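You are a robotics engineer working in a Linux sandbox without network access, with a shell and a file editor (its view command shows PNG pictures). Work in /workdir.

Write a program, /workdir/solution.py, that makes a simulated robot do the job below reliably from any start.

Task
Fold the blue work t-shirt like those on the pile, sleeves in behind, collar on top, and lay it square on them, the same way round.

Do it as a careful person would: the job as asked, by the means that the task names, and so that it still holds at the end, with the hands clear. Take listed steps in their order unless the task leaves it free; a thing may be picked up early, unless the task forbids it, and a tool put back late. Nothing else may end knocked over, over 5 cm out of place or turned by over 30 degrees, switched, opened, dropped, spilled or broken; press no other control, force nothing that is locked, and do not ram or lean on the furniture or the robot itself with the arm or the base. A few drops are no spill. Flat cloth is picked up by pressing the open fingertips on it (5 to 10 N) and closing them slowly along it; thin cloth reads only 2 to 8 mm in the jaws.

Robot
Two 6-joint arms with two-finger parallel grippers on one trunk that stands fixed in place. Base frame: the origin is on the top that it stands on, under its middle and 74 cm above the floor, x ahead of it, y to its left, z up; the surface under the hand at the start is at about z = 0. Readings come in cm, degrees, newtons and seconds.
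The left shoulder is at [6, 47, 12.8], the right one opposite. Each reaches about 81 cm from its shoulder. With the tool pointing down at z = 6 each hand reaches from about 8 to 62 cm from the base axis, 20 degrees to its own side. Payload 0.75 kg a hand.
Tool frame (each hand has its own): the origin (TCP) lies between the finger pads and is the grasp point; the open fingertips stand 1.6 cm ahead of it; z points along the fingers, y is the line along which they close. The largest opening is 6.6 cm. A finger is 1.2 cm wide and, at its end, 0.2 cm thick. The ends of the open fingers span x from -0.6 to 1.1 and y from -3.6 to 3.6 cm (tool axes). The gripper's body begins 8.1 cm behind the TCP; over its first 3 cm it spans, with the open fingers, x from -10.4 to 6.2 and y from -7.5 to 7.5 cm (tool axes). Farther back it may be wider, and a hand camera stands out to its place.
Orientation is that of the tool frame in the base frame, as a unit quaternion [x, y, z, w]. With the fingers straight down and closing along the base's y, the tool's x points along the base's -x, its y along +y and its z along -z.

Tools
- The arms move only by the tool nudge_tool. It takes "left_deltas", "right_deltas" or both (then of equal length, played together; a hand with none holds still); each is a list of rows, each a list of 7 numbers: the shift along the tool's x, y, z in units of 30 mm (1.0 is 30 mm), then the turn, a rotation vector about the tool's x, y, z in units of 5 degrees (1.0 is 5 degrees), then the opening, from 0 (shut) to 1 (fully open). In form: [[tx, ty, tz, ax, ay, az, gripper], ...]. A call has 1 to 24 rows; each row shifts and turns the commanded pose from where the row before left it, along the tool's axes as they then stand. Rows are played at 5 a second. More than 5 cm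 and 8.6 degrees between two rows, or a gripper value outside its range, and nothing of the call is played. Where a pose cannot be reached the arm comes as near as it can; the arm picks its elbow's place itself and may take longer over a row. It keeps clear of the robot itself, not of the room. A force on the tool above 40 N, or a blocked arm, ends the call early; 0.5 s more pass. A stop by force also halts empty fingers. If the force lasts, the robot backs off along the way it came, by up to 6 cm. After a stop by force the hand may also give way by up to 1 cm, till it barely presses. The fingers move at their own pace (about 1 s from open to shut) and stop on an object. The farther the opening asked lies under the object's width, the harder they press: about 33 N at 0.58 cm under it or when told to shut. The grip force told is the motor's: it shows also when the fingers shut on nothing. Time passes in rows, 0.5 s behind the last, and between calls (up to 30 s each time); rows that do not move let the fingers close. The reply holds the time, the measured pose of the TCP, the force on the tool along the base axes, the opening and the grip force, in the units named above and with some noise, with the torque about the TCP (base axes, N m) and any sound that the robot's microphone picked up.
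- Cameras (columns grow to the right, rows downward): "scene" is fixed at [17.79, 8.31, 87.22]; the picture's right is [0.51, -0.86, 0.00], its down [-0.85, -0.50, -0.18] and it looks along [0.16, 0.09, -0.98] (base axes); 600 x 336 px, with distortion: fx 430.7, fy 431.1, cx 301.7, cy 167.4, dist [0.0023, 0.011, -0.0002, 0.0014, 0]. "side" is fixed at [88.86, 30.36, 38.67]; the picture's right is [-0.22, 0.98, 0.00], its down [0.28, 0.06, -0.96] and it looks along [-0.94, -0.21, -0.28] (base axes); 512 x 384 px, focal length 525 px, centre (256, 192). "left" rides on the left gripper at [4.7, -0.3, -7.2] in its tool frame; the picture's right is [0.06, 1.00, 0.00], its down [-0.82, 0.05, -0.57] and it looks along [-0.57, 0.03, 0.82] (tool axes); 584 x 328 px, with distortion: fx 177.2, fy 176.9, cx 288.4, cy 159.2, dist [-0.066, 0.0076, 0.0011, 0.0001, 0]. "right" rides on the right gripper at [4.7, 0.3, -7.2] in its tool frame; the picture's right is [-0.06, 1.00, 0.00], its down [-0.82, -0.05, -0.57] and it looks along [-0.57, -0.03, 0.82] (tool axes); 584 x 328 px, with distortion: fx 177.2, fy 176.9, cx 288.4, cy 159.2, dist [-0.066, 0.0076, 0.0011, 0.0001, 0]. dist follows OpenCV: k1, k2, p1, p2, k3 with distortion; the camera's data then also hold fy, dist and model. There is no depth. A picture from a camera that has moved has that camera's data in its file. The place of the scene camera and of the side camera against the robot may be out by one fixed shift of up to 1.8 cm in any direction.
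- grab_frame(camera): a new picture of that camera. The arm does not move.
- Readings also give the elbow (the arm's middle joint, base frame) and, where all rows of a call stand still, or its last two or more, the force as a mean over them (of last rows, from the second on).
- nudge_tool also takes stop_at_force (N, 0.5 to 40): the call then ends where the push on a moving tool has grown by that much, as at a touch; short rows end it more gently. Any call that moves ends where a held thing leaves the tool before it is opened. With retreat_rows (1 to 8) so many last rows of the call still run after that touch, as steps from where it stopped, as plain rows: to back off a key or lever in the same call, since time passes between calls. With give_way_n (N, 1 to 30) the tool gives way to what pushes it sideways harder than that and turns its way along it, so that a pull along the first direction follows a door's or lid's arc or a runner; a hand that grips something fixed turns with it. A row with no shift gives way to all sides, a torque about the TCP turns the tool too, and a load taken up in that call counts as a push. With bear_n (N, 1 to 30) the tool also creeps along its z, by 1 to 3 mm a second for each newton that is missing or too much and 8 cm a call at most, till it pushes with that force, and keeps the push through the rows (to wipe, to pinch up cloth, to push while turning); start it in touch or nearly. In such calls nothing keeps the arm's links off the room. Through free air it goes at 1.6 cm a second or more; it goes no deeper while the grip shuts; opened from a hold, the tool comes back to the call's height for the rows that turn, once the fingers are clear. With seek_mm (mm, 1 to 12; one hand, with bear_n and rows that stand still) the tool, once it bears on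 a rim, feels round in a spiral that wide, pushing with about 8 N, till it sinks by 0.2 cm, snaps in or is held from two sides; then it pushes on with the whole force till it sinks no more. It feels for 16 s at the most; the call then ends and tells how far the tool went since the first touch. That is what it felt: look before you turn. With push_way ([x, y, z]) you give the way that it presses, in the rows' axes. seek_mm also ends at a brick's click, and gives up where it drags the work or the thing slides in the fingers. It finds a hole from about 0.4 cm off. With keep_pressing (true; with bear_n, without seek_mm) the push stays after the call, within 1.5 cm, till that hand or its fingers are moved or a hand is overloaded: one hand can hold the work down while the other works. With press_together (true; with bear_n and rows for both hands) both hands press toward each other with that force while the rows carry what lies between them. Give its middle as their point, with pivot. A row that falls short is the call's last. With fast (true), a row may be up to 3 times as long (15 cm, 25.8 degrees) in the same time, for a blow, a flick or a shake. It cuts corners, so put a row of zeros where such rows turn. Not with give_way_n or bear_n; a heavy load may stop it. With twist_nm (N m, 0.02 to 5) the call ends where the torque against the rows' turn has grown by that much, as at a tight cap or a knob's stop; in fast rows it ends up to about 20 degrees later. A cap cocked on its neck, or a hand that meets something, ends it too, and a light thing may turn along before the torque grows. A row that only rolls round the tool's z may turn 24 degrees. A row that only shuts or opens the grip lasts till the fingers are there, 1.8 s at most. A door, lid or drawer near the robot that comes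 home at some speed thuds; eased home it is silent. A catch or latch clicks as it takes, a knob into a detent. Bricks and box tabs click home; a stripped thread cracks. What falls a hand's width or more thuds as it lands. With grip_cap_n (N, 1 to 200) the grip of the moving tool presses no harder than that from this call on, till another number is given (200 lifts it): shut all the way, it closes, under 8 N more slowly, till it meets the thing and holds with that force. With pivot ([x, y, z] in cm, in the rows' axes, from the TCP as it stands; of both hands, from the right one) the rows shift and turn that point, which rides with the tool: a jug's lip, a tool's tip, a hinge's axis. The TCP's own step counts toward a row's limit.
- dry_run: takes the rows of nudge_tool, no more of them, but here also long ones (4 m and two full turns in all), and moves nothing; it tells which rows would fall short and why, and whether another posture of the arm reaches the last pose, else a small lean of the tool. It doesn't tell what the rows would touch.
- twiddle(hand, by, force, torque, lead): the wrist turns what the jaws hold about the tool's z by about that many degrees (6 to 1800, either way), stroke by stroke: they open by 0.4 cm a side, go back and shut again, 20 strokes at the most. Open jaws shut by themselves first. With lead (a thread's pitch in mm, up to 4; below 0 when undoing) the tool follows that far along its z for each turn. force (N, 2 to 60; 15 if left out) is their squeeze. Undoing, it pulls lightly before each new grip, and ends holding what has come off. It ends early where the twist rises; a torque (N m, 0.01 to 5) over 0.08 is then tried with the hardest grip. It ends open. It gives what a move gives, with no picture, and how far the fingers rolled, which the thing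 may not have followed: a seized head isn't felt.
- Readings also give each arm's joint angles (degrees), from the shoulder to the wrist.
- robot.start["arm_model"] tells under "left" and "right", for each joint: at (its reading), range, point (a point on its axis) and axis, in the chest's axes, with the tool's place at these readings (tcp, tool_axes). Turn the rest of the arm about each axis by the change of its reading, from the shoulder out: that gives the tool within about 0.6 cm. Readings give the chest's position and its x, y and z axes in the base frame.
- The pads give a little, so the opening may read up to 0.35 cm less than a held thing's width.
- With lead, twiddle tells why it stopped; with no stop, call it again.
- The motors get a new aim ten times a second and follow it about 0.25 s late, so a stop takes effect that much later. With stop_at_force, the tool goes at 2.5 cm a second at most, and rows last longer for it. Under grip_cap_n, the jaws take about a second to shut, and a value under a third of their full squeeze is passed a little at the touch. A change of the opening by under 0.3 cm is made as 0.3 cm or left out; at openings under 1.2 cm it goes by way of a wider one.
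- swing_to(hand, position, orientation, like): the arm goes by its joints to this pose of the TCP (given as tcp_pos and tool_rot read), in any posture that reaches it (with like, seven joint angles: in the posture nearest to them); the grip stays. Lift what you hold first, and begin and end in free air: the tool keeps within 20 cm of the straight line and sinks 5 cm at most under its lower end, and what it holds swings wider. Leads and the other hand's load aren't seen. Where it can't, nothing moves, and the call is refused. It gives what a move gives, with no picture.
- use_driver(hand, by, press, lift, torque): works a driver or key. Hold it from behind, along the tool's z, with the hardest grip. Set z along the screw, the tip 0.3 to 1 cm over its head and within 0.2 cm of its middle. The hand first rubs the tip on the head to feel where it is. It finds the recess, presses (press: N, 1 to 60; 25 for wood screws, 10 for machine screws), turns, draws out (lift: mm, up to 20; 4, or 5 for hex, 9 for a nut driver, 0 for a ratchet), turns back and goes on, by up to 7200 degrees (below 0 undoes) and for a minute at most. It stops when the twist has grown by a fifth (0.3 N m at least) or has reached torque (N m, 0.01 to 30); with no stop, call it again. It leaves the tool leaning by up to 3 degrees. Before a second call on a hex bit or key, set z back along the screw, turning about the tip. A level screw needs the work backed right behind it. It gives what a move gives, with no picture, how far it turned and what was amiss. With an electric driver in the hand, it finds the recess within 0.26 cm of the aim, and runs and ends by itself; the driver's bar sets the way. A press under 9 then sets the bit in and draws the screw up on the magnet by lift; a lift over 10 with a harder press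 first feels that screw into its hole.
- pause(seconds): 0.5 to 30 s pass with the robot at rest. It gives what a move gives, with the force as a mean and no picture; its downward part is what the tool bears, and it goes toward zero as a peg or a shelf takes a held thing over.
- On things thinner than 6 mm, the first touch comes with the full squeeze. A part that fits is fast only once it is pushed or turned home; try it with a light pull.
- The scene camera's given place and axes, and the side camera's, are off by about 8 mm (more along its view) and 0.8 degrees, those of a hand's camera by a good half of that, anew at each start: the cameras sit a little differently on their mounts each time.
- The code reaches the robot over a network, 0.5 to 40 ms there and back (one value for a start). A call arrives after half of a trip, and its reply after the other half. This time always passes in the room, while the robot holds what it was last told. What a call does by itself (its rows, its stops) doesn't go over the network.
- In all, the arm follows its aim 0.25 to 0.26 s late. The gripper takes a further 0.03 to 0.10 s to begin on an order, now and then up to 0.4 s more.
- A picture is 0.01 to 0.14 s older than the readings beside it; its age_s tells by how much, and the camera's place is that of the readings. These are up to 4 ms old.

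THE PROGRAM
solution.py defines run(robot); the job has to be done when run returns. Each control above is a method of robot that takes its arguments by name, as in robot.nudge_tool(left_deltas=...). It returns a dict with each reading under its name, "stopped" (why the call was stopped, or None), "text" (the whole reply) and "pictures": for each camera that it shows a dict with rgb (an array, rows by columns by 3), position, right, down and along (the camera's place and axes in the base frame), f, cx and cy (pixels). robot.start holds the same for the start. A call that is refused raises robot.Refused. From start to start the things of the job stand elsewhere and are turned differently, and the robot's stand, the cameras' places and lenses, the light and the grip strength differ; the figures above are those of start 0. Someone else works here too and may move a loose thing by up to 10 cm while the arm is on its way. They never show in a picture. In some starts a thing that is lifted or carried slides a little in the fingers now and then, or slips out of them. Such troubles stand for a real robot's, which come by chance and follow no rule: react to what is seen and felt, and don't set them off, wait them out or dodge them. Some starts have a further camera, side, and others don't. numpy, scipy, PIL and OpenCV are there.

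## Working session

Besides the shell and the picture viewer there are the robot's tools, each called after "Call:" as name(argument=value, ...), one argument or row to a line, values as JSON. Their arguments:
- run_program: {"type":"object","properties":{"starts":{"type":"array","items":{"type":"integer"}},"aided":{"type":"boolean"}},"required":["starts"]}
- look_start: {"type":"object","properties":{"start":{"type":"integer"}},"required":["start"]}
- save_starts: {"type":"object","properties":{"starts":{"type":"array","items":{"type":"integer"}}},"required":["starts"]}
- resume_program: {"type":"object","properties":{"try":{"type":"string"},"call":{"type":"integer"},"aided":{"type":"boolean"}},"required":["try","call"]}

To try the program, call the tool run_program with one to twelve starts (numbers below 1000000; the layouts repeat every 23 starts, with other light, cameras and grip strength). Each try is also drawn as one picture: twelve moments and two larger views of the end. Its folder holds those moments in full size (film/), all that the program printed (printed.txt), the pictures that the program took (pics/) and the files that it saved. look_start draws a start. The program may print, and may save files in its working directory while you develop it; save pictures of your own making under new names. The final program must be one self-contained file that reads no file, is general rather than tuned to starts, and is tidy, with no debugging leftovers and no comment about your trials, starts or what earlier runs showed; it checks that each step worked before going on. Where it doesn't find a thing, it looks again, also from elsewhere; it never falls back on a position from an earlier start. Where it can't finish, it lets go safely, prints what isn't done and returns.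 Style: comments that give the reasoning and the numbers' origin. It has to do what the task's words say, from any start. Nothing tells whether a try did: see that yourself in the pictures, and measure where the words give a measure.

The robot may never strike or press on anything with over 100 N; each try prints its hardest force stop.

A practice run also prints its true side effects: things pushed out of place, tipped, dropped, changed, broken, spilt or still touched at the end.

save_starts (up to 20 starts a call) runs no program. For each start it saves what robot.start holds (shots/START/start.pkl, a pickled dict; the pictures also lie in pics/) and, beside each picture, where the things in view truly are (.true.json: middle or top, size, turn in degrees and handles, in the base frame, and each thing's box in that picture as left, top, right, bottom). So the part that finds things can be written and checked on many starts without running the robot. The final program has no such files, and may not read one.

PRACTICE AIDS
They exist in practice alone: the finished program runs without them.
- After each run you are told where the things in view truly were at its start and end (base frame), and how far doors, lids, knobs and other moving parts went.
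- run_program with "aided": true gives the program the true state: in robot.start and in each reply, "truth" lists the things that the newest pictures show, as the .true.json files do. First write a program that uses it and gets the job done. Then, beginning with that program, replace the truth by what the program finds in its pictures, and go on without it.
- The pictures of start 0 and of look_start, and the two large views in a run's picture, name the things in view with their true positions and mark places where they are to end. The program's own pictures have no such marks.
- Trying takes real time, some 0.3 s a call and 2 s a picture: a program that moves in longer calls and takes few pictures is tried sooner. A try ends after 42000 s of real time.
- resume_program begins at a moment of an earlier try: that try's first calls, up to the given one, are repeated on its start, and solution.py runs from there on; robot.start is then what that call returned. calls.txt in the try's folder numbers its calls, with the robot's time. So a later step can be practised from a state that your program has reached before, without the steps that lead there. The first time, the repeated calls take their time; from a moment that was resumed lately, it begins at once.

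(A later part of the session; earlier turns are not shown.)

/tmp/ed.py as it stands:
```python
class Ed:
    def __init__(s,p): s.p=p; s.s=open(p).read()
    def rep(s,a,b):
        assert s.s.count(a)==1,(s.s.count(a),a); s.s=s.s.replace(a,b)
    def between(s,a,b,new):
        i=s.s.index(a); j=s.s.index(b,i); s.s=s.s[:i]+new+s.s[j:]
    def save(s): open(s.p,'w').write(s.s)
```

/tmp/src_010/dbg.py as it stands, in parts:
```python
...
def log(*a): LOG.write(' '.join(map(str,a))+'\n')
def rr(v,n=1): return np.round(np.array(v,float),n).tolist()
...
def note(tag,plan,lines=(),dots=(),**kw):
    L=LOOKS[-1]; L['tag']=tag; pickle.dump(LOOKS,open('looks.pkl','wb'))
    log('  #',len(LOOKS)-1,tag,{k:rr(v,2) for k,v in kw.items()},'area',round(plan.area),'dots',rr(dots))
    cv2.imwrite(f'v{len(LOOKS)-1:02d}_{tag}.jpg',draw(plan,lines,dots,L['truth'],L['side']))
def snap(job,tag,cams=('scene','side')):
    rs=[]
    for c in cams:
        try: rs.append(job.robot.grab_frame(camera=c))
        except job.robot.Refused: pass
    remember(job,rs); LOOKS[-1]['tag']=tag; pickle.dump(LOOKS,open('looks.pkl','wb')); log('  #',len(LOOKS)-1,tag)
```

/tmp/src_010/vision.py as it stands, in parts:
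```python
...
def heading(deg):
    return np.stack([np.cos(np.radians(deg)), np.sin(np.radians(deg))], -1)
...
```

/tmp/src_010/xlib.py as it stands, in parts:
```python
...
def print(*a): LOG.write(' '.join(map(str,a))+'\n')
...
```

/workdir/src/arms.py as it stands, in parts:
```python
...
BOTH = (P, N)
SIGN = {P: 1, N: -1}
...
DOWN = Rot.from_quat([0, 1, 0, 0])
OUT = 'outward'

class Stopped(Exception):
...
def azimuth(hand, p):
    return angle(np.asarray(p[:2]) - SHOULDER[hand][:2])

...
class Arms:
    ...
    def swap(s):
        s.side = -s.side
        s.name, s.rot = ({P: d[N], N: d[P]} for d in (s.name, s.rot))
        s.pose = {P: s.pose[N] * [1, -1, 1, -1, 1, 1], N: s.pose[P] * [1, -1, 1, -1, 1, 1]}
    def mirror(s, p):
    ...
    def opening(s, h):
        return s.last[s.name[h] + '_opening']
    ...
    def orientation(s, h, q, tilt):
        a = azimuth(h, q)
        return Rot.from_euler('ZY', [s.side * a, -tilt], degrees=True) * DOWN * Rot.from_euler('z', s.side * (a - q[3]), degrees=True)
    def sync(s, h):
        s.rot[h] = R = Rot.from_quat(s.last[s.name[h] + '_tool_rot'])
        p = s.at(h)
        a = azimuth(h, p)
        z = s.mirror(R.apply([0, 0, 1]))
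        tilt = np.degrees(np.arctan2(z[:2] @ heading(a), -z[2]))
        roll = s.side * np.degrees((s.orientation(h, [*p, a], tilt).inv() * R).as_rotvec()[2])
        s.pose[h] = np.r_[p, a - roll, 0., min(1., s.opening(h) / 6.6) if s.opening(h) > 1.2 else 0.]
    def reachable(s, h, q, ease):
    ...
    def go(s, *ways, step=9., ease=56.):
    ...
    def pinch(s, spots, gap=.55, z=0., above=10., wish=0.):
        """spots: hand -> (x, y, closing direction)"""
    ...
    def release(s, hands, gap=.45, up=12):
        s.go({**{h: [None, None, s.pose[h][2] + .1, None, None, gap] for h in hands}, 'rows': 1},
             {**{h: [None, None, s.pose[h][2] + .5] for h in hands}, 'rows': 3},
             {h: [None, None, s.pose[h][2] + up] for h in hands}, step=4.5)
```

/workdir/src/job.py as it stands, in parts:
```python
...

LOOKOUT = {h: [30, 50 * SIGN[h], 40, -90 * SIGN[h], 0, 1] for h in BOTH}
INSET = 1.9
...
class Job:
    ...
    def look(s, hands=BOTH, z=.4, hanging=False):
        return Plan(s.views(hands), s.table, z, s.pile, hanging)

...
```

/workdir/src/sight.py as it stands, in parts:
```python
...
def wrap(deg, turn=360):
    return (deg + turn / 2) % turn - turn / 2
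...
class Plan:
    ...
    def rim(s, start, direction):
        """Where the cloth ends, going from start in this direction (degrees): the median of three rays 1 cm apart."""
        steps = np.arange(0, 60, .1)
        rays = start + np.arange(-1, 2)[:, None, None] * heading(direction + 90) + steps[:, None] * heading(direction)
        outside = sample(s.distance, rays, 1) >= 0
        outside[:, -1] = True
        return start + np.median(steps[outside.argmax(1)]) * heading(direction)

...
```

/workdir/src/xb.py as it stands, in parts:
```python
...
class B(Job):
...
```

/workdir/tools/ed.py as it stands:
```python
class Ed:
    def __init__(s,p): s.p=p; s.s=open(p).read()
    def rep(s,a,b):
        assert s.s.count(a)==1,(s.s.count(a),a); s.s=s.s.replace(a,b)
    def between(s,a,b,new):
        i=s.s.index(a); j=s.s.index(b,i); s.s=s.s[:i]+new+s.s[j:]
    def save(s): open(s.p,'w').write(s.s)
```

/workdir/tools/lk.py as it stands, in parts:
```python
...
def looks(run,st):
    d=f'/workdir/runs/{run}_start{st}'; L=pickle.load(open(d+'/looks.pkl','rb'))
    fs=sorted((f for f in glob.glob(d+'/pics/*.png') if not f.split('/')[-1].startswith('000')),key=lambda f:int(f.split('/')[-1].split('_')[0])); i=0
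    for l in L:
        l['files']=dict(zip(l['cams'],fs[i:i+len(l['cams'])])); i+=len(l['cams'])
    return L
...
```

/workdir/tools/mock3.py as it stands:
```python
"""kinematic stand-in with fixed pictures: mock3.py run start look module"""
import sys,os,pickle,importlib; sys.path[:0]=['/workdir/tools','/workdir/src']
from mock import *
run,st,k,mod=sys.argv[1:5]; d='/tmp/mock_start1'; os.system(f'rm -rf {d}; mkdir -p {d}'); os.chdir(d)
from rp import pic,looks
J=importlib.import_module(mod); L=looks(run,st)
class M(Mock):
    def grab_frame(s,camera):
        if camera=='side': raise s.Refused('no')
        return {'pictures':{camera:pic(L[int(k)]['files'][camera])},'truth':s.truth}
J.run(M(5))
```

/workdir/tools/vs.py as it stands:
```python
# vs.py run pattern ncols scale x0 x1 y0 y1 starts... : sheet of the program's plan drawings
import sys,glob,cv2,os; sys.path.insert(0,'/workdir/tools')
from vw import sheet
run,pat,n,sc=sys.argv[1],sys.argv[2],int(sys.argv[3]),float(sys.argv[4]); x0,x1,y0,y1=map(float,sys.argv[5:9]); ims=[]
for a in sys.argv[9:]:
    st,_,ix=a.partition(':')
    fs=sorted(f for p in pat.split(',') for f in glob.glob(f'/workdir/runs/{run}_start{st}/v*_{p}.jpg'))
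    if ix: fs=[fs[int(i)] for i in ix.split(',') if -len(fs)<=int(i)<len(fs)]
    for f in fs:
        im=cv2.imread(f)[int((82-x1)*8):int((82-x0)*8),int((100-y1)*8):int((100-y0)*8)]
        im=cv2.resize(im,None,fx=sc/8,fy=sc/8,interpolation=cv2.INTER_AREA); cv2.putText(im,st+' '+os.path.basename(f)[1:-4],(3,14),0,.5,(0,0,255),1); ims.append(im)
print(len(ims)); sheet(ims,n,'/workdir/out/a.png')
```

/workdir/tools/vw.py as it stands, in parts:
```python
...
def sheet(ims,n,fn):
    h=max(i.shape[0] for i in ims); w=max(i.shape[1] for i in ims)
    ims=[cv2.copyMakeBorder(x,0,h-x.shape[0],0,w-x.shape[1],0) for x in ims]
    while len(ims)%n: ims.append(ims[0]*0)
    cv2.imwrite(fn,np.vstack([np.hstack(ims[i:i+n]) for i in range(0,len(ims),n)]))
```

```bash
cd /workdir; sed 's/ w=[0-9]*//' runs/014_start5/log.txt | cut -c1-250 | grep -v "^  # 1 laid"; tail -1 runs/014_start5/log.txt | head -c 0; grep -o 'w=[0-9]*' runs/014_start5/log.txt | tail -1; ls runs/014_start5/pics; python3 tools/lk.py 014 hang,doubled,lies,above,reverse,done,end scene,side 3 520 0,0,1,1 5
```

```text
  # truth {'centre': [29.8, -4.4, 0.3], 'own_corners': [[50.5, 29.8, 1.2], [9.4, 29.8, 1.2], [20.8, -19.0, 0.1], [62.5, -22.0, -1.9]], 'neck': [27.6, -34.6, 0.2], 'lies_open': 0.88, 'top_z': 2.3} [41.4, 54.0, 4.9] 84.0
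  # table [59.5, nan, 69.6, nan] pile [40.6, 54.0, 85.3]
  # truth {'centre': [29.8, -4.4, 0.3], 'own_corners': [[50.5, 29.8, 1.2], [9.4, 29.8, 1.2], [20.8, -19.0, 0.1], [62.5, -22.0, -1.9]], 'neck': [27.6, -34.6, 0.2], 'lies_open': 0.88, 'top_z': 2.3} [41.4, 54.0, 4.9] 84.0
t=96.6 n=17 P[13.1, -0.8, 1.0, -1.0] t0 e[0.5, 0.3, 0.9] F[1.0, -0.0, 12.0] o0.84 N[43.1, -1.3, 1.0, -1.0] t0 e[0.1, 0.3, 1.0] F[-6.0, -7.0, 6.0] o0.82
t=101.2 n=20 P[13.8, -25.2, 39.0, -5.0] t86 e[0.9, 0.2, -1.1] F[-1.0, 24.0, -8.0] o0.22 N[44.1, -27.8, 39.0, -5.0] t14 e[0.5, 0.5, -0.2] F[14.0, 8.0, 11.0] o0.36
  # truth {'centre': [31.9, -27.3, 20.3], 'own_corners': [[44.9, -20.1, 7.4], [20.7, -20.5, 6.5], [17.3, -26.7, 10.2], [48.3, -31.0, 10.6]], 'neck': [31.5, -31.4, 3.6], 'lies_open': 0.14, 'top_z': 38.4} None None
  # 2 hang
t=104.8 n=15 P[16.9, 10.4, 3.0, -5.0] t0 e[0.4, 0.5, -0.5] F[4.0, -13.0, -3.0] o0.22 N[47.2, 7.7, 3.0, -5.0] t30 e[-0.3, -0.0, 0.1] F[-14.0, -17.0, 2.0] o0.36
t=106.8 n=7 P[16.9, 10.4, 15.0, -5.0] t0 e[0.4, 0.7, -1.1] F[1.0, -1.0, -7.0] o3.0 N[47.2, 7.7, 15.0, -5.0] t46 e[-0.1, 0.1, -1.9] F[6.0, 8.0, -5.0] o2.95
t=108.9 n=8 P[30.0, 50.0, 40.0, -90.0] t4 e[0.3, 0.4, 0.0] F[-6.0, -0.0, -10.0] o6.6 N[30.0, -50.0, 40.0, 90.0] t4 e[0.1, -0.1, 0.0] F[0.0, -1.0, -7.0] o6.6
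  # truth {'centre': [33.9, -5.9, 1.5], 'own_corners': [[43.5, -15.0, 0.2], [18.8, -12.4, 0.1], [18.2, -14.6, 1.0], [52.5, -17.2, 1.9]], 'neck': [32.5, -22.9, 0.2], 'lies_open': 0.4, 'top_z': 4.6} [41.4, 54.0, 4.9] 84.0
  # 3 doubled {'pose': [32.31, -24.25, 176.91], 'top': 177.05, 'share': 0.92, 'length': 34.86, 'left': [-22.1, -23.3, -22.4], 'right': [23.4, 21.6, 19.5]} area 1357 dots []
  # truth {'centre': [33.9, -5.9, 1.5], 'own_corners': [[43.5, -15.0, 0.2], [18.8, -12.4, 0.1], [18.2, -14.6, 1.0], [52.5, -17.2, 1.9]], 'neck': [32.5, -22.9, 0.2], 'lies_open': 0.4, 'top_z': 4.6} [41.4, 54.0, 4.9] 84.0
  # 4 lies
t=113.8 n=16 P[19.6, 9.0, 1.3, -93.1] t0 e[0.4, 0.1, 0.6] F[-0.0, -3.0, 10.0] o0.19 N[18.2, -16.9, 1.5, 86.9] t0 e[0.2, 0.1, 0.7] F[-1.0, -1.0, 4.0] o0.31
t=117.7 n=17 P[24.0, 15.8, 52.0, -90.0] t40 e[0.4, -0.1, -0.3] F[6.0, -10.0, 17.0] o0.17 N[24.0, -10.6, 52.0, 90.0] t46 e[-0.3, 0.5, -0.3] F[6.0, 13.0, 20.0] o0.31
  # truth {'centre': [26.0, 5.4, 26.2], 'own_corners': [[20.8, 6.0, 0.8], [31.1, 20.3, 14.6], [22.3, -6.4, 31.7], [33.6, -2.0, 3.4]], 'neck': [23.6, -12.1, 37.2], 'lies_open': 0.12, 'top_z': 52.3} None None
  # 5 above
t=120.4 n=10 P[44.0, 15.8, 31.0, -90.0] t11 e[0.2, 0.2, 0.1] F[-16.0, 11.0, -14.0] o0.17 N[44.0, -10.6, 31.0, 90.0] t19 e[-0.1, 0.0, 0.5] F[-3.0, -4.0, 0.0] o0.31
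  # truth {'centre': [39.6, 5.2, 9.4], 'own_corners': [[20.6, 6.0, 0.6], [38.3, 19.8, 0.2], [41.9, -6.8, 10.7], [31.7, -1.0, 0.1]], 'neck': [45.1, -15.4, 16.8], 'lies_open': 0.24, 'top_z': 31.5} None None
  # 6 reverse
t=123.8 n=14 P[18.2, 15.8, 2.8, -90.0] t0 e[0.7, 0.5, 0.2] F[1.0, -2.0, 5.0] o0.17 N[18.2, -10.6, 2.8, 90.0] t0 e[0.3, -0.1, 0.6] F[0.0, 2.0, 6.0] o0.31
t=125.7 n=7 P[18.2, 15.8, 14.8, -90.0] t0 e[0.4, 0.7, -0.8] F[1.0, -0.0, -6.0] o2.95 N[18.2, -10.6, 14.8, 90.0] t0 e[0.2, -0.3, -0.8] F[-0.0, 1.0, -7.0] o3.0
t=127.1 n=4 P[30.0, 50.0, 40.0, -90.0] t4 e[0.0, 0.3, -0.2] F[-5.0, -1.0, -9.0] o6.55 N[30.0, -50.0, 40.0, 90.0] t4 e[0.0, 0.0, 0.2] F[-5.0, -0.0, -10.0] o6.6
  # truth {'centre': [32.2, 5.4, 1.9], 'own_corners': [[18.9, 5.9, 0.5], [35.8, 20.0, 0.2], [34.6, -5.8, 0.5], [30.2, -0.8, 0.1]], 'neck': [32.5, -16.5, 0.2], 'lies_open': 0.3, 'top_z': 6.7} [41.4, 54.0, 4.9] 84.0
  # 7 done {'left': [-13.4, -13.7, -12.9, -11.2], 'right': [14.8, 13.9, 14.3, 15.8]} area 1017 dots []
  # truth {'centre': [32.2, 5.4, 1.9], 'own_corners': [[18.9, 5.9, 0.5], [35.8, 20.0, 0.2], [34.6, -5.8, 0.5], [30.2, -0.8, 0.1]], 'neck': [32.5, -16.5, 0.2], 'lies_open': 0.3, 'top_z': 6.7} [41.4, 54.0, 4.9] 84.0
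  # 8 end
w=1407
061_scene.json
061_scene.png
062_left.json
062_left.png
063_right.json
063_right.png
064_scene.json
064_scene.png
065_left.json
065_left.png
066_right.json
066_right.png
070_scene.json
070_scene.png
071_side.json
071_side.png
076_scene.json
076_scene.png
077_left.json
077_left.png
078_right.json
078_right.png
079_side.json
079_side.png
083_scene.json
083_scene.png
084_side.json
084_side.png
086_scene.json
086_scene.png
087_side.json
087_side.png
092_scene.json
092_scene.png
093_left.json
093_left.png
094_right.json
094_right.png
095_side.json
095_side.png
10
```

View /workdir/out/a.png

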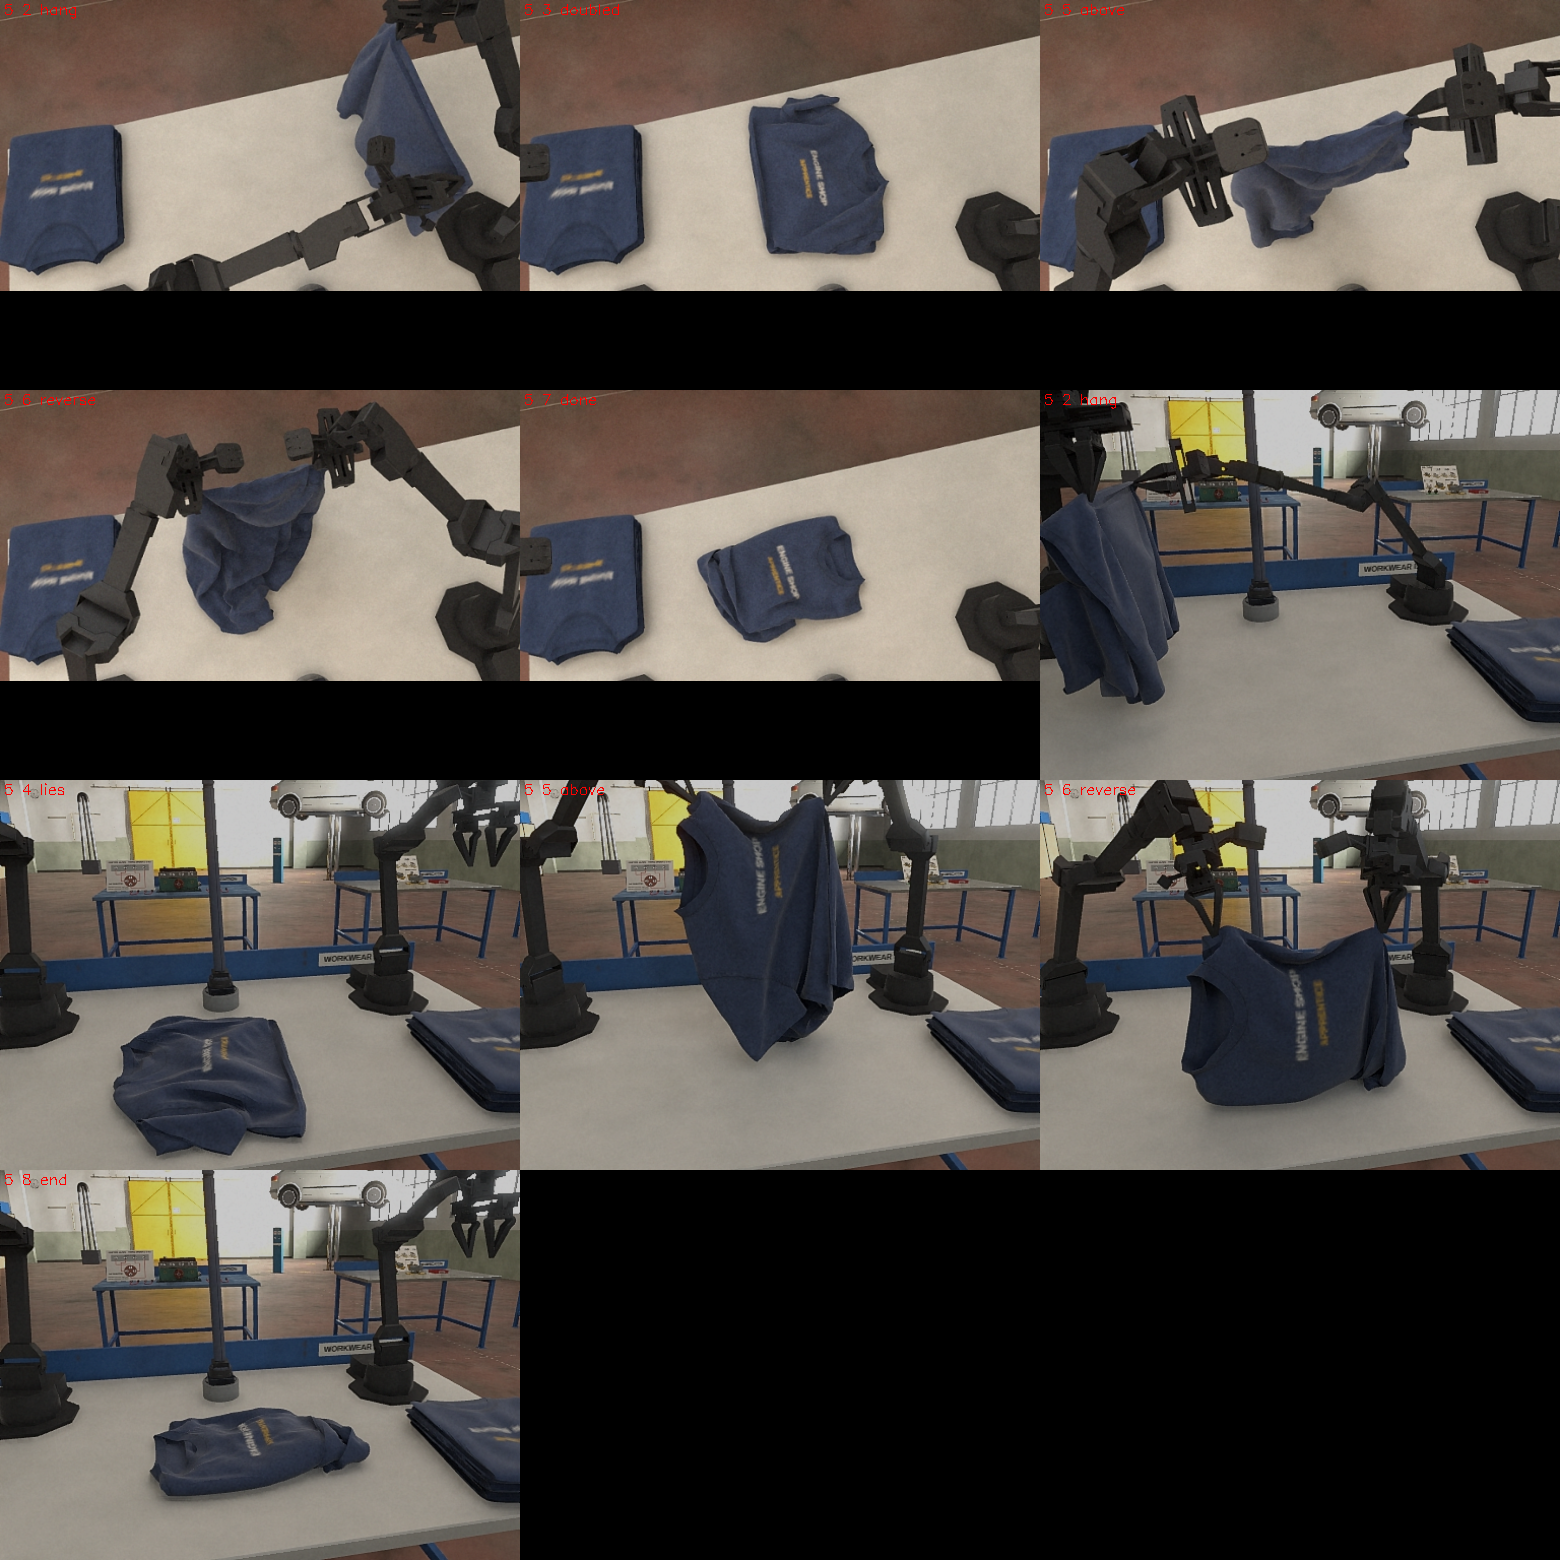

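```bash
cd /workdir; python3 - <<'E'
import re,glob,collections
C=collections.defaultdict(list)
for run in ('008','009','010','011','012','013','014'):
  for f in sorted(glob.glob(f'runs/{run}_start*/log.txt')):
    tag=None; want=False
    for l in open(f):
        if m:=re.match(r'  # \d+ (\w+)',l):
            if m[1] in('heap','tail','lobe','tuck','strip','packet','doubled','turn'): tag=m[1]; n=0
        elif l.startswith('t=') and tag:
            o=[float(x) for x in re.findall(r' o(\d\S*)',l)]; z=[eval(x)[2] for x in re.findall(r'[PN](\[.*?\]) t',l)]
            if n and max(o)<1.5:
                C[tag]+=o[:1] if tag in('tail','lobe') else o; tag=None
            elif min(z)<3 and max(o)<2: n=1
for k,v in C.items(): print(k,sorted(collections.Counter(round(x*20)/20 for x in v).items()))
E
python3 tools/lk.py 013 hang side,scene 4 420 0,0,1,1 5:0 2>/dev/null | head -1; python3 - <<'E'
import sys; sys.path[:0]=['/workdir/tools','/workdir/src']
from lk import *
ims=[]
for run,st in (('013','5'),('013','3'),('013','14'),('012','5'),('014','5')):
    for l in looks(run,st):
        if l['tag'] in('hang',) and 'side' in l['files']:
            im=cv2.imread(l['files']['side']); im=np.clip((im/255.)**.6*300,0,255).astype(np.uint8); ims.append(im)
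print(len(ims)); sheet(ims[:4],2,'/workdir/out/a.png')
E
```

```text
heap [(0.0, 7), (0.2, 7), (0.25, 14), (0.3, 19), (0.35, 17), (0.4, 8), (0.45, 4), (0.5, 4), (0.55, 1), (0.6, 1), (0.7, 1), (0.8, 1), (0.9, 1)]
tail [(0.0, 5), (0.15, 2), (0.2, 15), (0.25, 15), (0.3, 22), (0.35, 13), (0.4, 14), (0.45, 3), (0.5, 3), (0.6, 1), (0.65, 1)]
lobe [(0.0, 6), (0.15, 1), (0.2, 10), (0.25, 16), (0.3, 19), (0.35, 15), (0.4, 5), (0.5, 1)]
strip [(0.2, 6), (0.25, 4), (0.3, 2)]
tuck [(0.2, 6), (0.25, 13), (0.3, 6), (0.35, 5), (0.4, 2)]
packet [(0.2, 1), (0.25, 1), (0.3, 1), (0.35, 2), (0.4, 1)]
doubled [(0.15, 1), (0.3, 1)]
4
```

View /workdir/out/a.png

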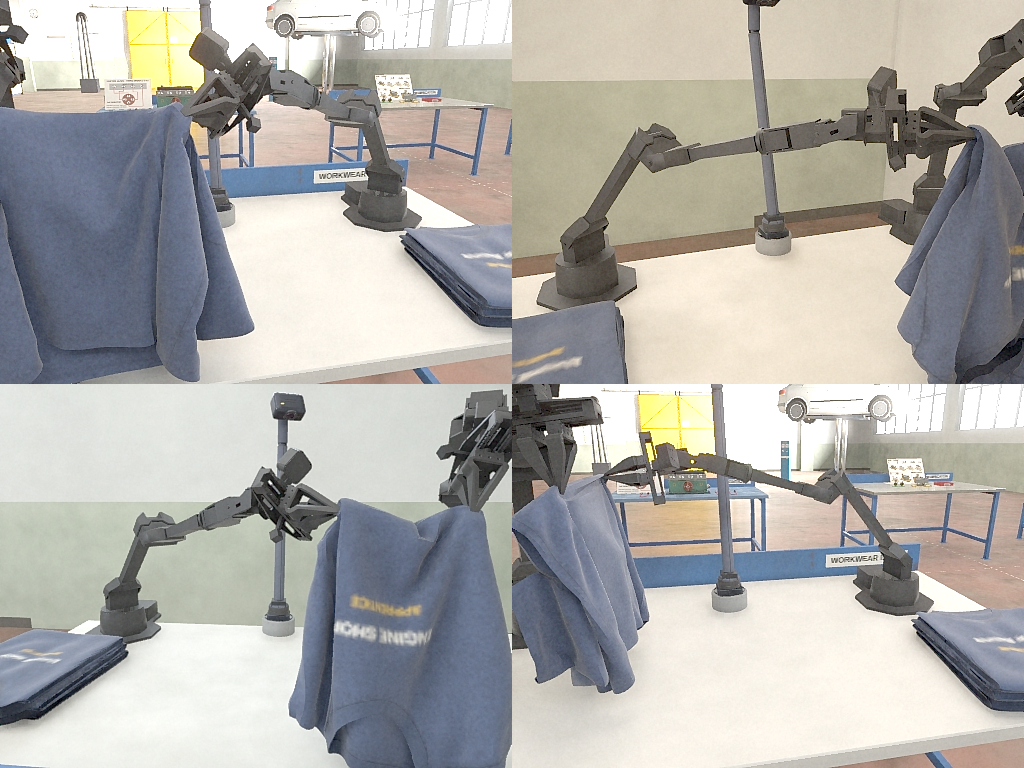

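```bash
cd /workdir; python3 - <<'E'
import cv2,numpy as np
def f(p,b,k=3):
    im=cv2.imread(p)[b[1]:b[1]+200,b[0]:b[0]+200]; im=np.clip((im/255.)**.6*330,0,255).astype(np.uint8); return cv2.resize(im,(520,520),interpolation=cv2.INTER_CUBIC)
d='runs/014_start5/pics/'
cv2.imwrite('out/a.png',np.hstack([f(d+'087_side.png',(130,140)),f(d+'071_side.png',(0,130)),f(d+'095_side.png',(150,170))]))
E
```

```text
(no output)
```

View /workdir/out/a.png

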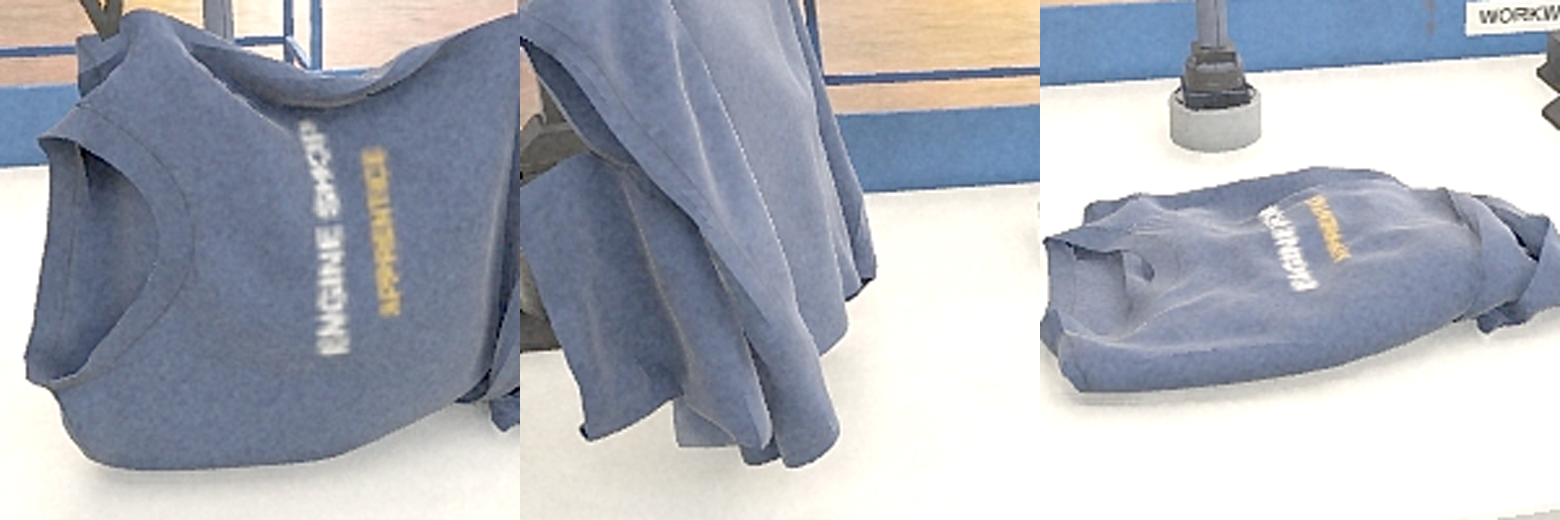

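```bash
cd /workdir; python3 - <<'E'
import re,glob
for run in ('010','011','012','013'):
  for f in sorted(glob.glob(f'runs/{run}_start*/log.txt')):
    L=[l for l in open(f) if 'truth' not in l]
    for i,l in enumerate(L):
        if m:=re.match(r'  # \d+ (tuck|strip)',l):
            T=[x for x in L[i+1:i+5] if x.startswith('t=')][:2]
            if len(T)<2: continue
            F=[eval(x)[2] for x in re.findall(r'F(\[.*?\])',T[0])]; o0=re.findall(r' o(\d\S*)',T[0]); o=re.findall(r' o(\d\S*)',T[1])
            print(f.split('/')[1],m[1],'F',F,'o0',*o0,'o',*o)
E
python3 tools/vs.py 013 laid,strip 5 3.2 0 66 -42 42 0:-2,-1 3:-2,-1 10:-2,-1 14:-2,-1 5:-2,-1
```

```text
010_start3 strip F [20.0] o0 0.28 o 0.25
010_start3 strip F [8.0, 19.0] o0 0.34 0.35 o 0.28 0.27
010_start7 strip F [17.0] o0 0.32 o 0.24
010_start7 strip F [7.0, 12.0] o0 0.4 0.84 o 0.28 0.24
011_start0 tuck F [2.0, 2.0] o0 2.7 2.68 o 3.0
011_start19 tuck F [2.0, -0.0] o0 1.81 2.65 o 2.94
011_start2 tuck F [1.0, -1.0] o0 2.62 2.58 o 3.0
011_start4 tuck F [3.0, 0.0] o0 2.64 2.51 o 2.9
011_start7 tuck F [0.0, 2.0] o0 2.68 2.68 o 2.96
011_start9 tuck F [4.0, 2.0] o0 0.85 0.79 o 2.93
012_start0 tuck F [14.0, 14.0] o0 0.4 0.86 o 0.4 0.24
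012_start10 tuck F [24.0, 22.0] o0 0.31 0.24 o 0.24 0.24
012_start19 tuck F [18.0, 12.0] o0 0.38 0.73 o 0.39 0.2
012_start2 tuck F [17.0, 12.0] o0 0.3 0.27 o 0.27 0.27
012_start4 tuck F [19.0, 6.0] o0 0.79 0.23 o 0.33 0.23
012_start5 tuck F [19.0, 16.0] o0 0.38 0.29 o 0.34 0.29
012_start9 tuck F [14.0, 14.0] o0 0.77 0.61 o 0.31 0.18
012_start9 tuck F [16.0, 13.0] o0 0.31 0.23 o 0.29 0.23
013_start0 tuck F [20.0, 16.0] o0 0.3 0.25 o 0.26 0.24
013_start10 tuck F [10.0, 6.0] o0 0.7 0.19 o 0.26 0.22
013_start14 tuck F [26.0, 15.0] o0 0.85 0.84 o 0.32 0.25
013_start14 tuck F [11.0, 9.0] o0 0.31 0.74 o 0.31 0.24
013_start14 strip F [17.0, 6.0] o0 0.27 0.22 o 0.22 0.2
013_start3 tuck F [18.0, 14.0] o0 0.85 0.22 o 0.21 0.22
013_start3 tuck F [11.0, 12.0] o0 0.36 0.24 o 0.36 0.24
013_start3 strip F [6.0, 12.0] o0 0.2 0.83 o 0.2 0.21
013_start5 tuck F [23.0, 20.0] o0 0.24 0.36 o 0.22 0.36
013_start5 tuck F [12.0, 14.0] o0 0.79 0.86 o 0.34 0.29
013_start5 strip F [15.0, 11.0] o0 0.91 0.86 o 0.22 0.22
10
```

View /workdir/out/a.png

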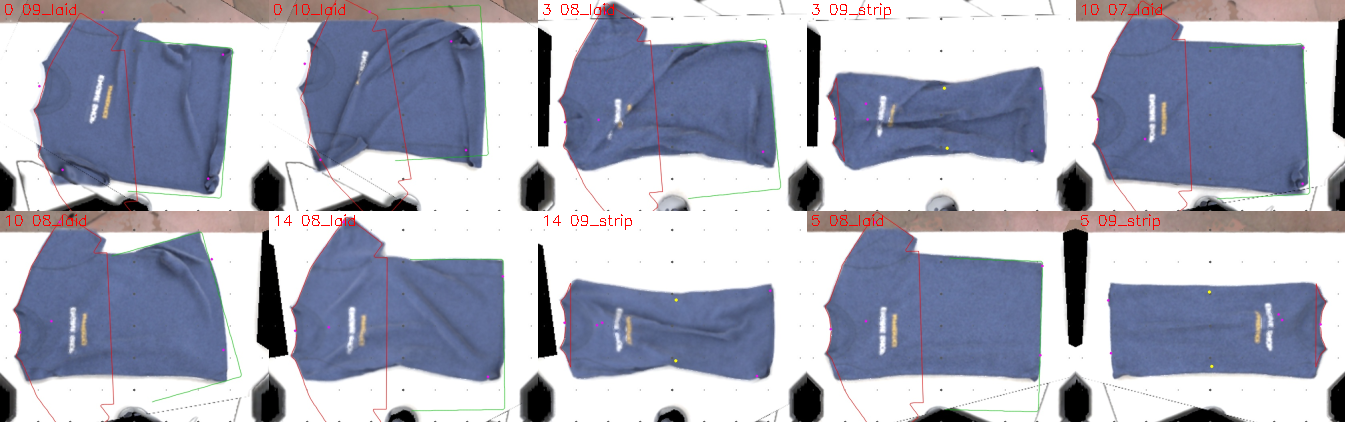

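```bash
cd /workdir; python3 - <<'E'
import sys; sys.path.insert(0,'tools')
from ed import Ed
e=Ed('src/arms.py')
e.rep("s.pose = {P: s.pose[N] * [1, -1, 1, -1, 1, 1], N: s.pose[P] * [1, -1, 1, -1, 1, 1]}","s.pose = {P: s.pose[N] * MIRROR, N: s.pose[P] * MIRROR}")
e.rep("OUT = 'outward'","OUT = 'outward'\nMIRROR = np.array([1, -1, 1, -1, 1, 1, -1])")
e.rep("* Rot.from_euler('z', s.side * (a - q[3]), degrees=True)","* Rot.from_euler('ZX', [s.side * (a - q[3]), -s.side * q[6]], degrees=True)")
e.rep("s.orientation(h, [*p, a], tilt)","s.orientation(h, [*p, a, 0, 0, 0], tilt)")
e.rep("if s.opening(h) > 1.2 else 0.]","if s.opening(h) > 1.2 else 0., 0.]")
e.save()
e=Ed('src/job.py')
e.rep("-90 * SIGN[h], 0, 1] for h in BOTH}","-90 * SIGN[h], 0, 1, 0] for h in BOTH}")
e.save()
E
cat > src/xp.py <<'E'
from xb import *

def scoop(a, h, edge, into, outside, gap, roll, press=.6, pin=False, shove=0.):
    """outer fingertip comes down `outside` cm off the edge"""
    g = gap * 6.6
    twist = azimuth(h, edge) - wrap(azimuth(h, edge) - into + 90, 180)
    sign = np.sign(heading(twist + 90) @ heading(into))
    c, n = heading(roll)
    def at(tip, share, z=0.):
        w = g * share / 2
        return {h: [*(edge + (tip + w * c - 1.7 * n) * heading(into)), z + 1.8 * c + (w + .2) * n - press, twist, 0, gap * share, sign * roll]}
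    shares = (.8, .6, .4, .2, 0, 0, 0)
    a.go(at(-outside, 1, 8), at(-outside, 1, 2.5), {**at(-outside, 1), 'rows': 2}, {**at(-outside + shove, 1), 'rows': 2},
         *[{**at(-outside + shove + g * c * (1 - k) * (1 if pin else .5), k), 'rows': 1} for k in shares], ease=58.8)

def run(robot):
    job = B(robot)
    a = job.arms
    T = [dict(outside=1.2, gap=.75, roll=0), dict(outside=1.2, gap=.75, roll=7), dict(outside=1.2, gap=.75, roll=4, pin=True), dict(outside=1.2, gap=.6, roll=35, shove=2.5),
         None, dict(outside=1.2, gap=1, roll=3), dict(outside=1.2, gap=.6, roll=15, shove=1.5), dict(outside=-.8, gap=.75, roll=0, press=1.)]
    for i, t in enumerate(T):
        if i % 4 == 0:
            plan = job.look()
            note('laid', plan)
        edge = plan.rim(np.array([(21, 44, 29, 37)[i % 4], 10.]), 90)
        log('  # trial', i, t, rr(edge))
        try:
            if t: scoop(a, P, edge, -90, **t)
            else: a.pinch({P: (edge[0], edge[1] - 2, 0)}, gap=1)
            a.go({P: [None, None, 7]}, {'rows': 2}, step=3)
            snap(job, 'held', ('left',))
            a.go({P: [None, edge[1] - .5, 2.6]}, step=3)
        except Stopped as why:
            log('STOPPED', why)
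        a.release([P], gap=.8, up=6)
E
echo "import sys; sys.path.insert(0,'/workdir/src')
from xp import *" > solution.py;  python3 tools/mock3.py 013 5 7 xp; sed 's/ w=[0-9]*//;s/ e\[[^]]*\] F\[[^]]*\]//g' /tmp/mock_start1/log.txt | grep -v truth | cut -c1-200 | sed -n '3,5p;21,23p'
```

```text
  # trial 0 {'outside': 1.2, 'gap': 0.75, 'roll': 0} [21.0, 30.9]
t=5.6 n=17 P[21.0, 29.6, 1.2, 0.0] t0 o0.25
t=6.9 n=4 P[21.0, 29.6, 7.0, 0.0] t0 o0.25
  # trial 3 {'outside': 1.2, 'gap': 0.6, 'roll': 35, 'shove': 2.5} [37.0, 29.9]
t=27.4 n=14 P[37.0, 28.0, 1.0, 0.0] t35 o0.25
t=28.9 n=5 P[37.0, 28.0, 7.0, 0.0] t35 o0.25
```

Call:
resume_program(
  try="013_start5",
  call=48,
)

```text
start 5: the program ran to its end; ended at 170 s after 47 calls; force stops 0; side effects: tee pile was pushed out of place; picture: runs/015_start5/film.png
truly, at the start (base frame, cm): blue work t-shirt middle [39.6, -20.9, 4.4], its own corners (two of the hem, then the upper outer ends) [[37.7, -27.6, 0.1], [46.3, -8.4, 0.8], [47.4, -18.6, 0.1], [44.8, -21.6, 0.1]], the middle of its top edge [49.1, -17.6, 0.1], 14% lying open; folded blue t-shirt middle [31.1, 20.2, 4.9], turned 78.0 degrees; folded blue t-shirt middle [30.0, 20.1, 2.9], turned 79.0 degrees; folded blue t-shirt middle [30.7, 20.3, 0.9], turned 76.0 degrees
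truly, at the end (base frame, cm): blue work t-shirt middle [30.5, 3.2, 0.4], its own corners (two of the hem, then the upper outer ends) [[43.6, 39.5, 1.5], [9.4, 34.7, 1.5], [22.4, -12.8, 0.1], [62.0, -9.6, -4.0]], the middle of its top edge [31.8, -27.0, 0.2], 82% lying open; folded blue t-shirt middle [39.6, 54.0, 2.9], turned 86.0 degrees; folded blue t-shirt middle [41.4, 54.0, 4.9], turned 84.0 degrees; folded blue t-shirt middle [40.2, 54.9, 0.9], turned 83.0 degrees
```

```bash
cd /workdir; cut -c1-150 runs/015_start5/log.txt | grep -E "trial|STOP|>>|, 7.0, |, [01]\.[0-9], " ; python3 tools/lk.py 015 held left 4 380 0.25,0.2,0.75,1 5
```

```text
  # trial 0 {'outside': 1.2, 'gap': 0.75, 'roll': 0} [21.0, 30.9]
t=95.3 w=125 n=17 P[21.0, 29.6, 1.2, 0.0] t0 e[0.7, -0.0, 0.7] F[-2.0, -0.0, 11.0] o0.31
t=96.7 w=147 n=4 P[21.0, 29.6, 7.0, 0.0] t0 e[0.3, 0.6, -0.2] F[1.0, -0.0, -9.0] o0.26
t=97.7 w=155 n=2 P[21.0, 30.4, 2.6, 0.0] t0 e[0.5, 0.2, 0.5] F[1.0, -2.0, 5.0] o0.26
t=99.4 w=162 n=6 P[21.0, 30.4, 8.6, 0.0] t0 e[0.3, 0.6, -0.4] F[1.0, -0.0, -7.0] o5.3
  # trial 1 {'outside': 1.2, 'gap': 0.75, 'roll': 7} [44.0, 29.9]
t=108.7 w=256 n=15 P[44.0, 28.9, 1.2, 0.0] t7 e[0.4, 0.1, 0.7] F[-6.0, 2.0, 8.0] o0.36
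t=110.1 w=291 n=4 P[44.0, 28.9, 7.0, 0.0] t7 e[0.0, 0.2, -0.8] F[2.0, -1.0, -8.0] o0.36
t=112.8 w=332 n=6 P[44.0, 29.4, 8.6, 0.0] t7 e[0.0, 0.2, -0.9] F[1.0, 0.0, -6.0] o5.26
  # trial 2 {'outside': 1.2, 'gap': 0.75, 'roll': 4, 'pin': True} [29.0, 30.4]
t=116.2 w=351 n=14 P[29.0, 26.8, 1.2, -0.0] t4 e[0.9, 0.6, 0.7] F[-3.0, 6.0, 15.0] o0.36
t=117.5 w=364 n=4 P[29.0, 26.8, 7.0, -0.0] t4 e[0.2, 0.6, -0.4] F[2.0, 0.0, -8.0] o0.36
t=118.5 w=374 n=2 P[29.0, 29.9, 2.6, -0.0] t4 e[0.6, 0.1, 0.6] F[1.0, -3.0, 5.0] o0.36
t=120.2 w=384 n=6 P[29.0, 29.9, 8.6, -0.0] t4 e[0.1, 0.4, -0.5] F[-0.0, -1.0, -6.0] o5.23
  # trial 3 {'outside': 1.2, 'gap': 0.6, 'roll': 35, 'shove': 2.5} [37.0, 29.9]
t=123.6 w=412 n=14 P[37.0, 28.0, 1.0, 0.0] t35 e[0.8, 0.1, 1.1] F[-4.0, 3.0, 17.0] o0.31
t=125.1 w=447 n=5 P[37.0, 28.0, 7.0, 0.0] t35 e[0.1, 0.4, -0.6] F[0.0, 0.0, -8.0] o0.26
t=126.1 w=471 n=2 P[37.0, 29.4, 2.6, 0.0] t35 e[0.5, 0.0, 0.5] F[2.0, -0.0, 5.0] o0.26
t=127.9 w=509 n=6 P[37.0, 29.4, 8.6, 0.0] t35 e[0.1, 0.2, -0.6] F[-1.0, -2.0, -7.0] o5.26
t=129.6 w=510 n=6 P[30.0, 50.0, 40.0, -90.0] t4 e[0.6, 0.1, -0.3] F[-0.0, 0.0, -5.0] o6.55 N[30.0, -50.0, 40.0, 90.0] t4 e[0.0, -0.1, 0.2] F[-6.0, 0.0
  # trial 4 None [21.0, 32.3]
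t=135.8 w=594 n=15 P[21.0, 30.3, 1.4, -90.0] t0 e[0.7, -0.0, 0.5] F[-2.0, -1.0, 13.0] o0.41
t=137.1 w=624 n=4 P[21.0, 30.3, 7.0, -90.0] t0 e[0.2, 0.5, -0.3] F[1.0, -1.0, -7.0] o0.38
t=138.1 w=633 n=2 P[21.0, 31.8, 2.6, -90.0] t0 e[0.4, 0.1, 0.4] F[-0.0, -1.0, 4.0] o0.38
t=139.8 w=641 n=6 P[21.0, 31.8, 8.6, -90.0] t0 e[0.2, 0.6, -0.4] F[-0.0, 0.0, -7.0] o5.26
  # trial 5 {'outside': 1.2, 'gap': 1, 'roll': 3} [44.0, 33.7]
t=145.6 w=676 n=18 P[44.0, 31.7, 1.2, -0.0] t3 e[0.6, 0.0, 0.7] F[-5.0, 2.0, 5.0] o0.43
t=146.9 w=706 n=4 P[44.0, 31.7, 7.0, -0.0] t3 e[0.1, 0.1, -1.0] F[2.0, -1.0, -8.0] o0.43
t=149.7 w=736 n=6 P[44.0, 33.2, 8.6, -0.0] t3 e[0.1, 0.1, -0.9] F[1.0, -0.0, -7.0] o5.28
  # trial 6 {'outside': 1.2, 'gap': 0.6, 'roll': 15, 'shove': 1.5} [29.0, 32.2]
t=153.0 w=764 n=14 P[29.0, 30.4, 1.2, -0.0] t15 e[0.9, 0.2, 0.9] F[-3.0, 4.0, 18.0] o0.38
t=154.3 w=779 n=4 P[29.0, 30.4, 7.0, -0.0] t15 e[0.2, 0.5, -0.4] F[2.0, -0.0, -8.0] o0.38
t=155.3 w=789 n=2 P[29.0, 31.7, 2.6, -0.0] t15 e[0.6, 0.2, 0.6] F[1.0, -0.0, 4.0] o0.38
t=157.1 w=804 n=6 P[29.0, 31.7, 8.6, -0.0] t15 e[0.1, 0.4, -0.4] F[0.0, 0.0, -8.0] o5.26
  # trial 7 {'outside': -0.8, 'gap': 0.75, 'roll': 0, 'press': 1.0} [37.0, 32.7]
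t=165.8 w=911 n=13 P[37.0, 29.4, 0.8, -0.0] t0 e[0.8, -0.2, 1.0] F[-2.0, -0.0, 14.0] o0.38
t=167.3 w=933 n=5 P[37.0, 29.4, 7.0, -0.0] t0 e[0.0, 0.3, -0.6] F[1.0, -1.0, -8.0] o0.36
t=170.1 w=994 n=6 P[37.0, 32.2, 8.6, -0.0] t0 e[0.0, 0.3, -0.6] F[1.0, -0.0, -6.0] o5.23
8
```

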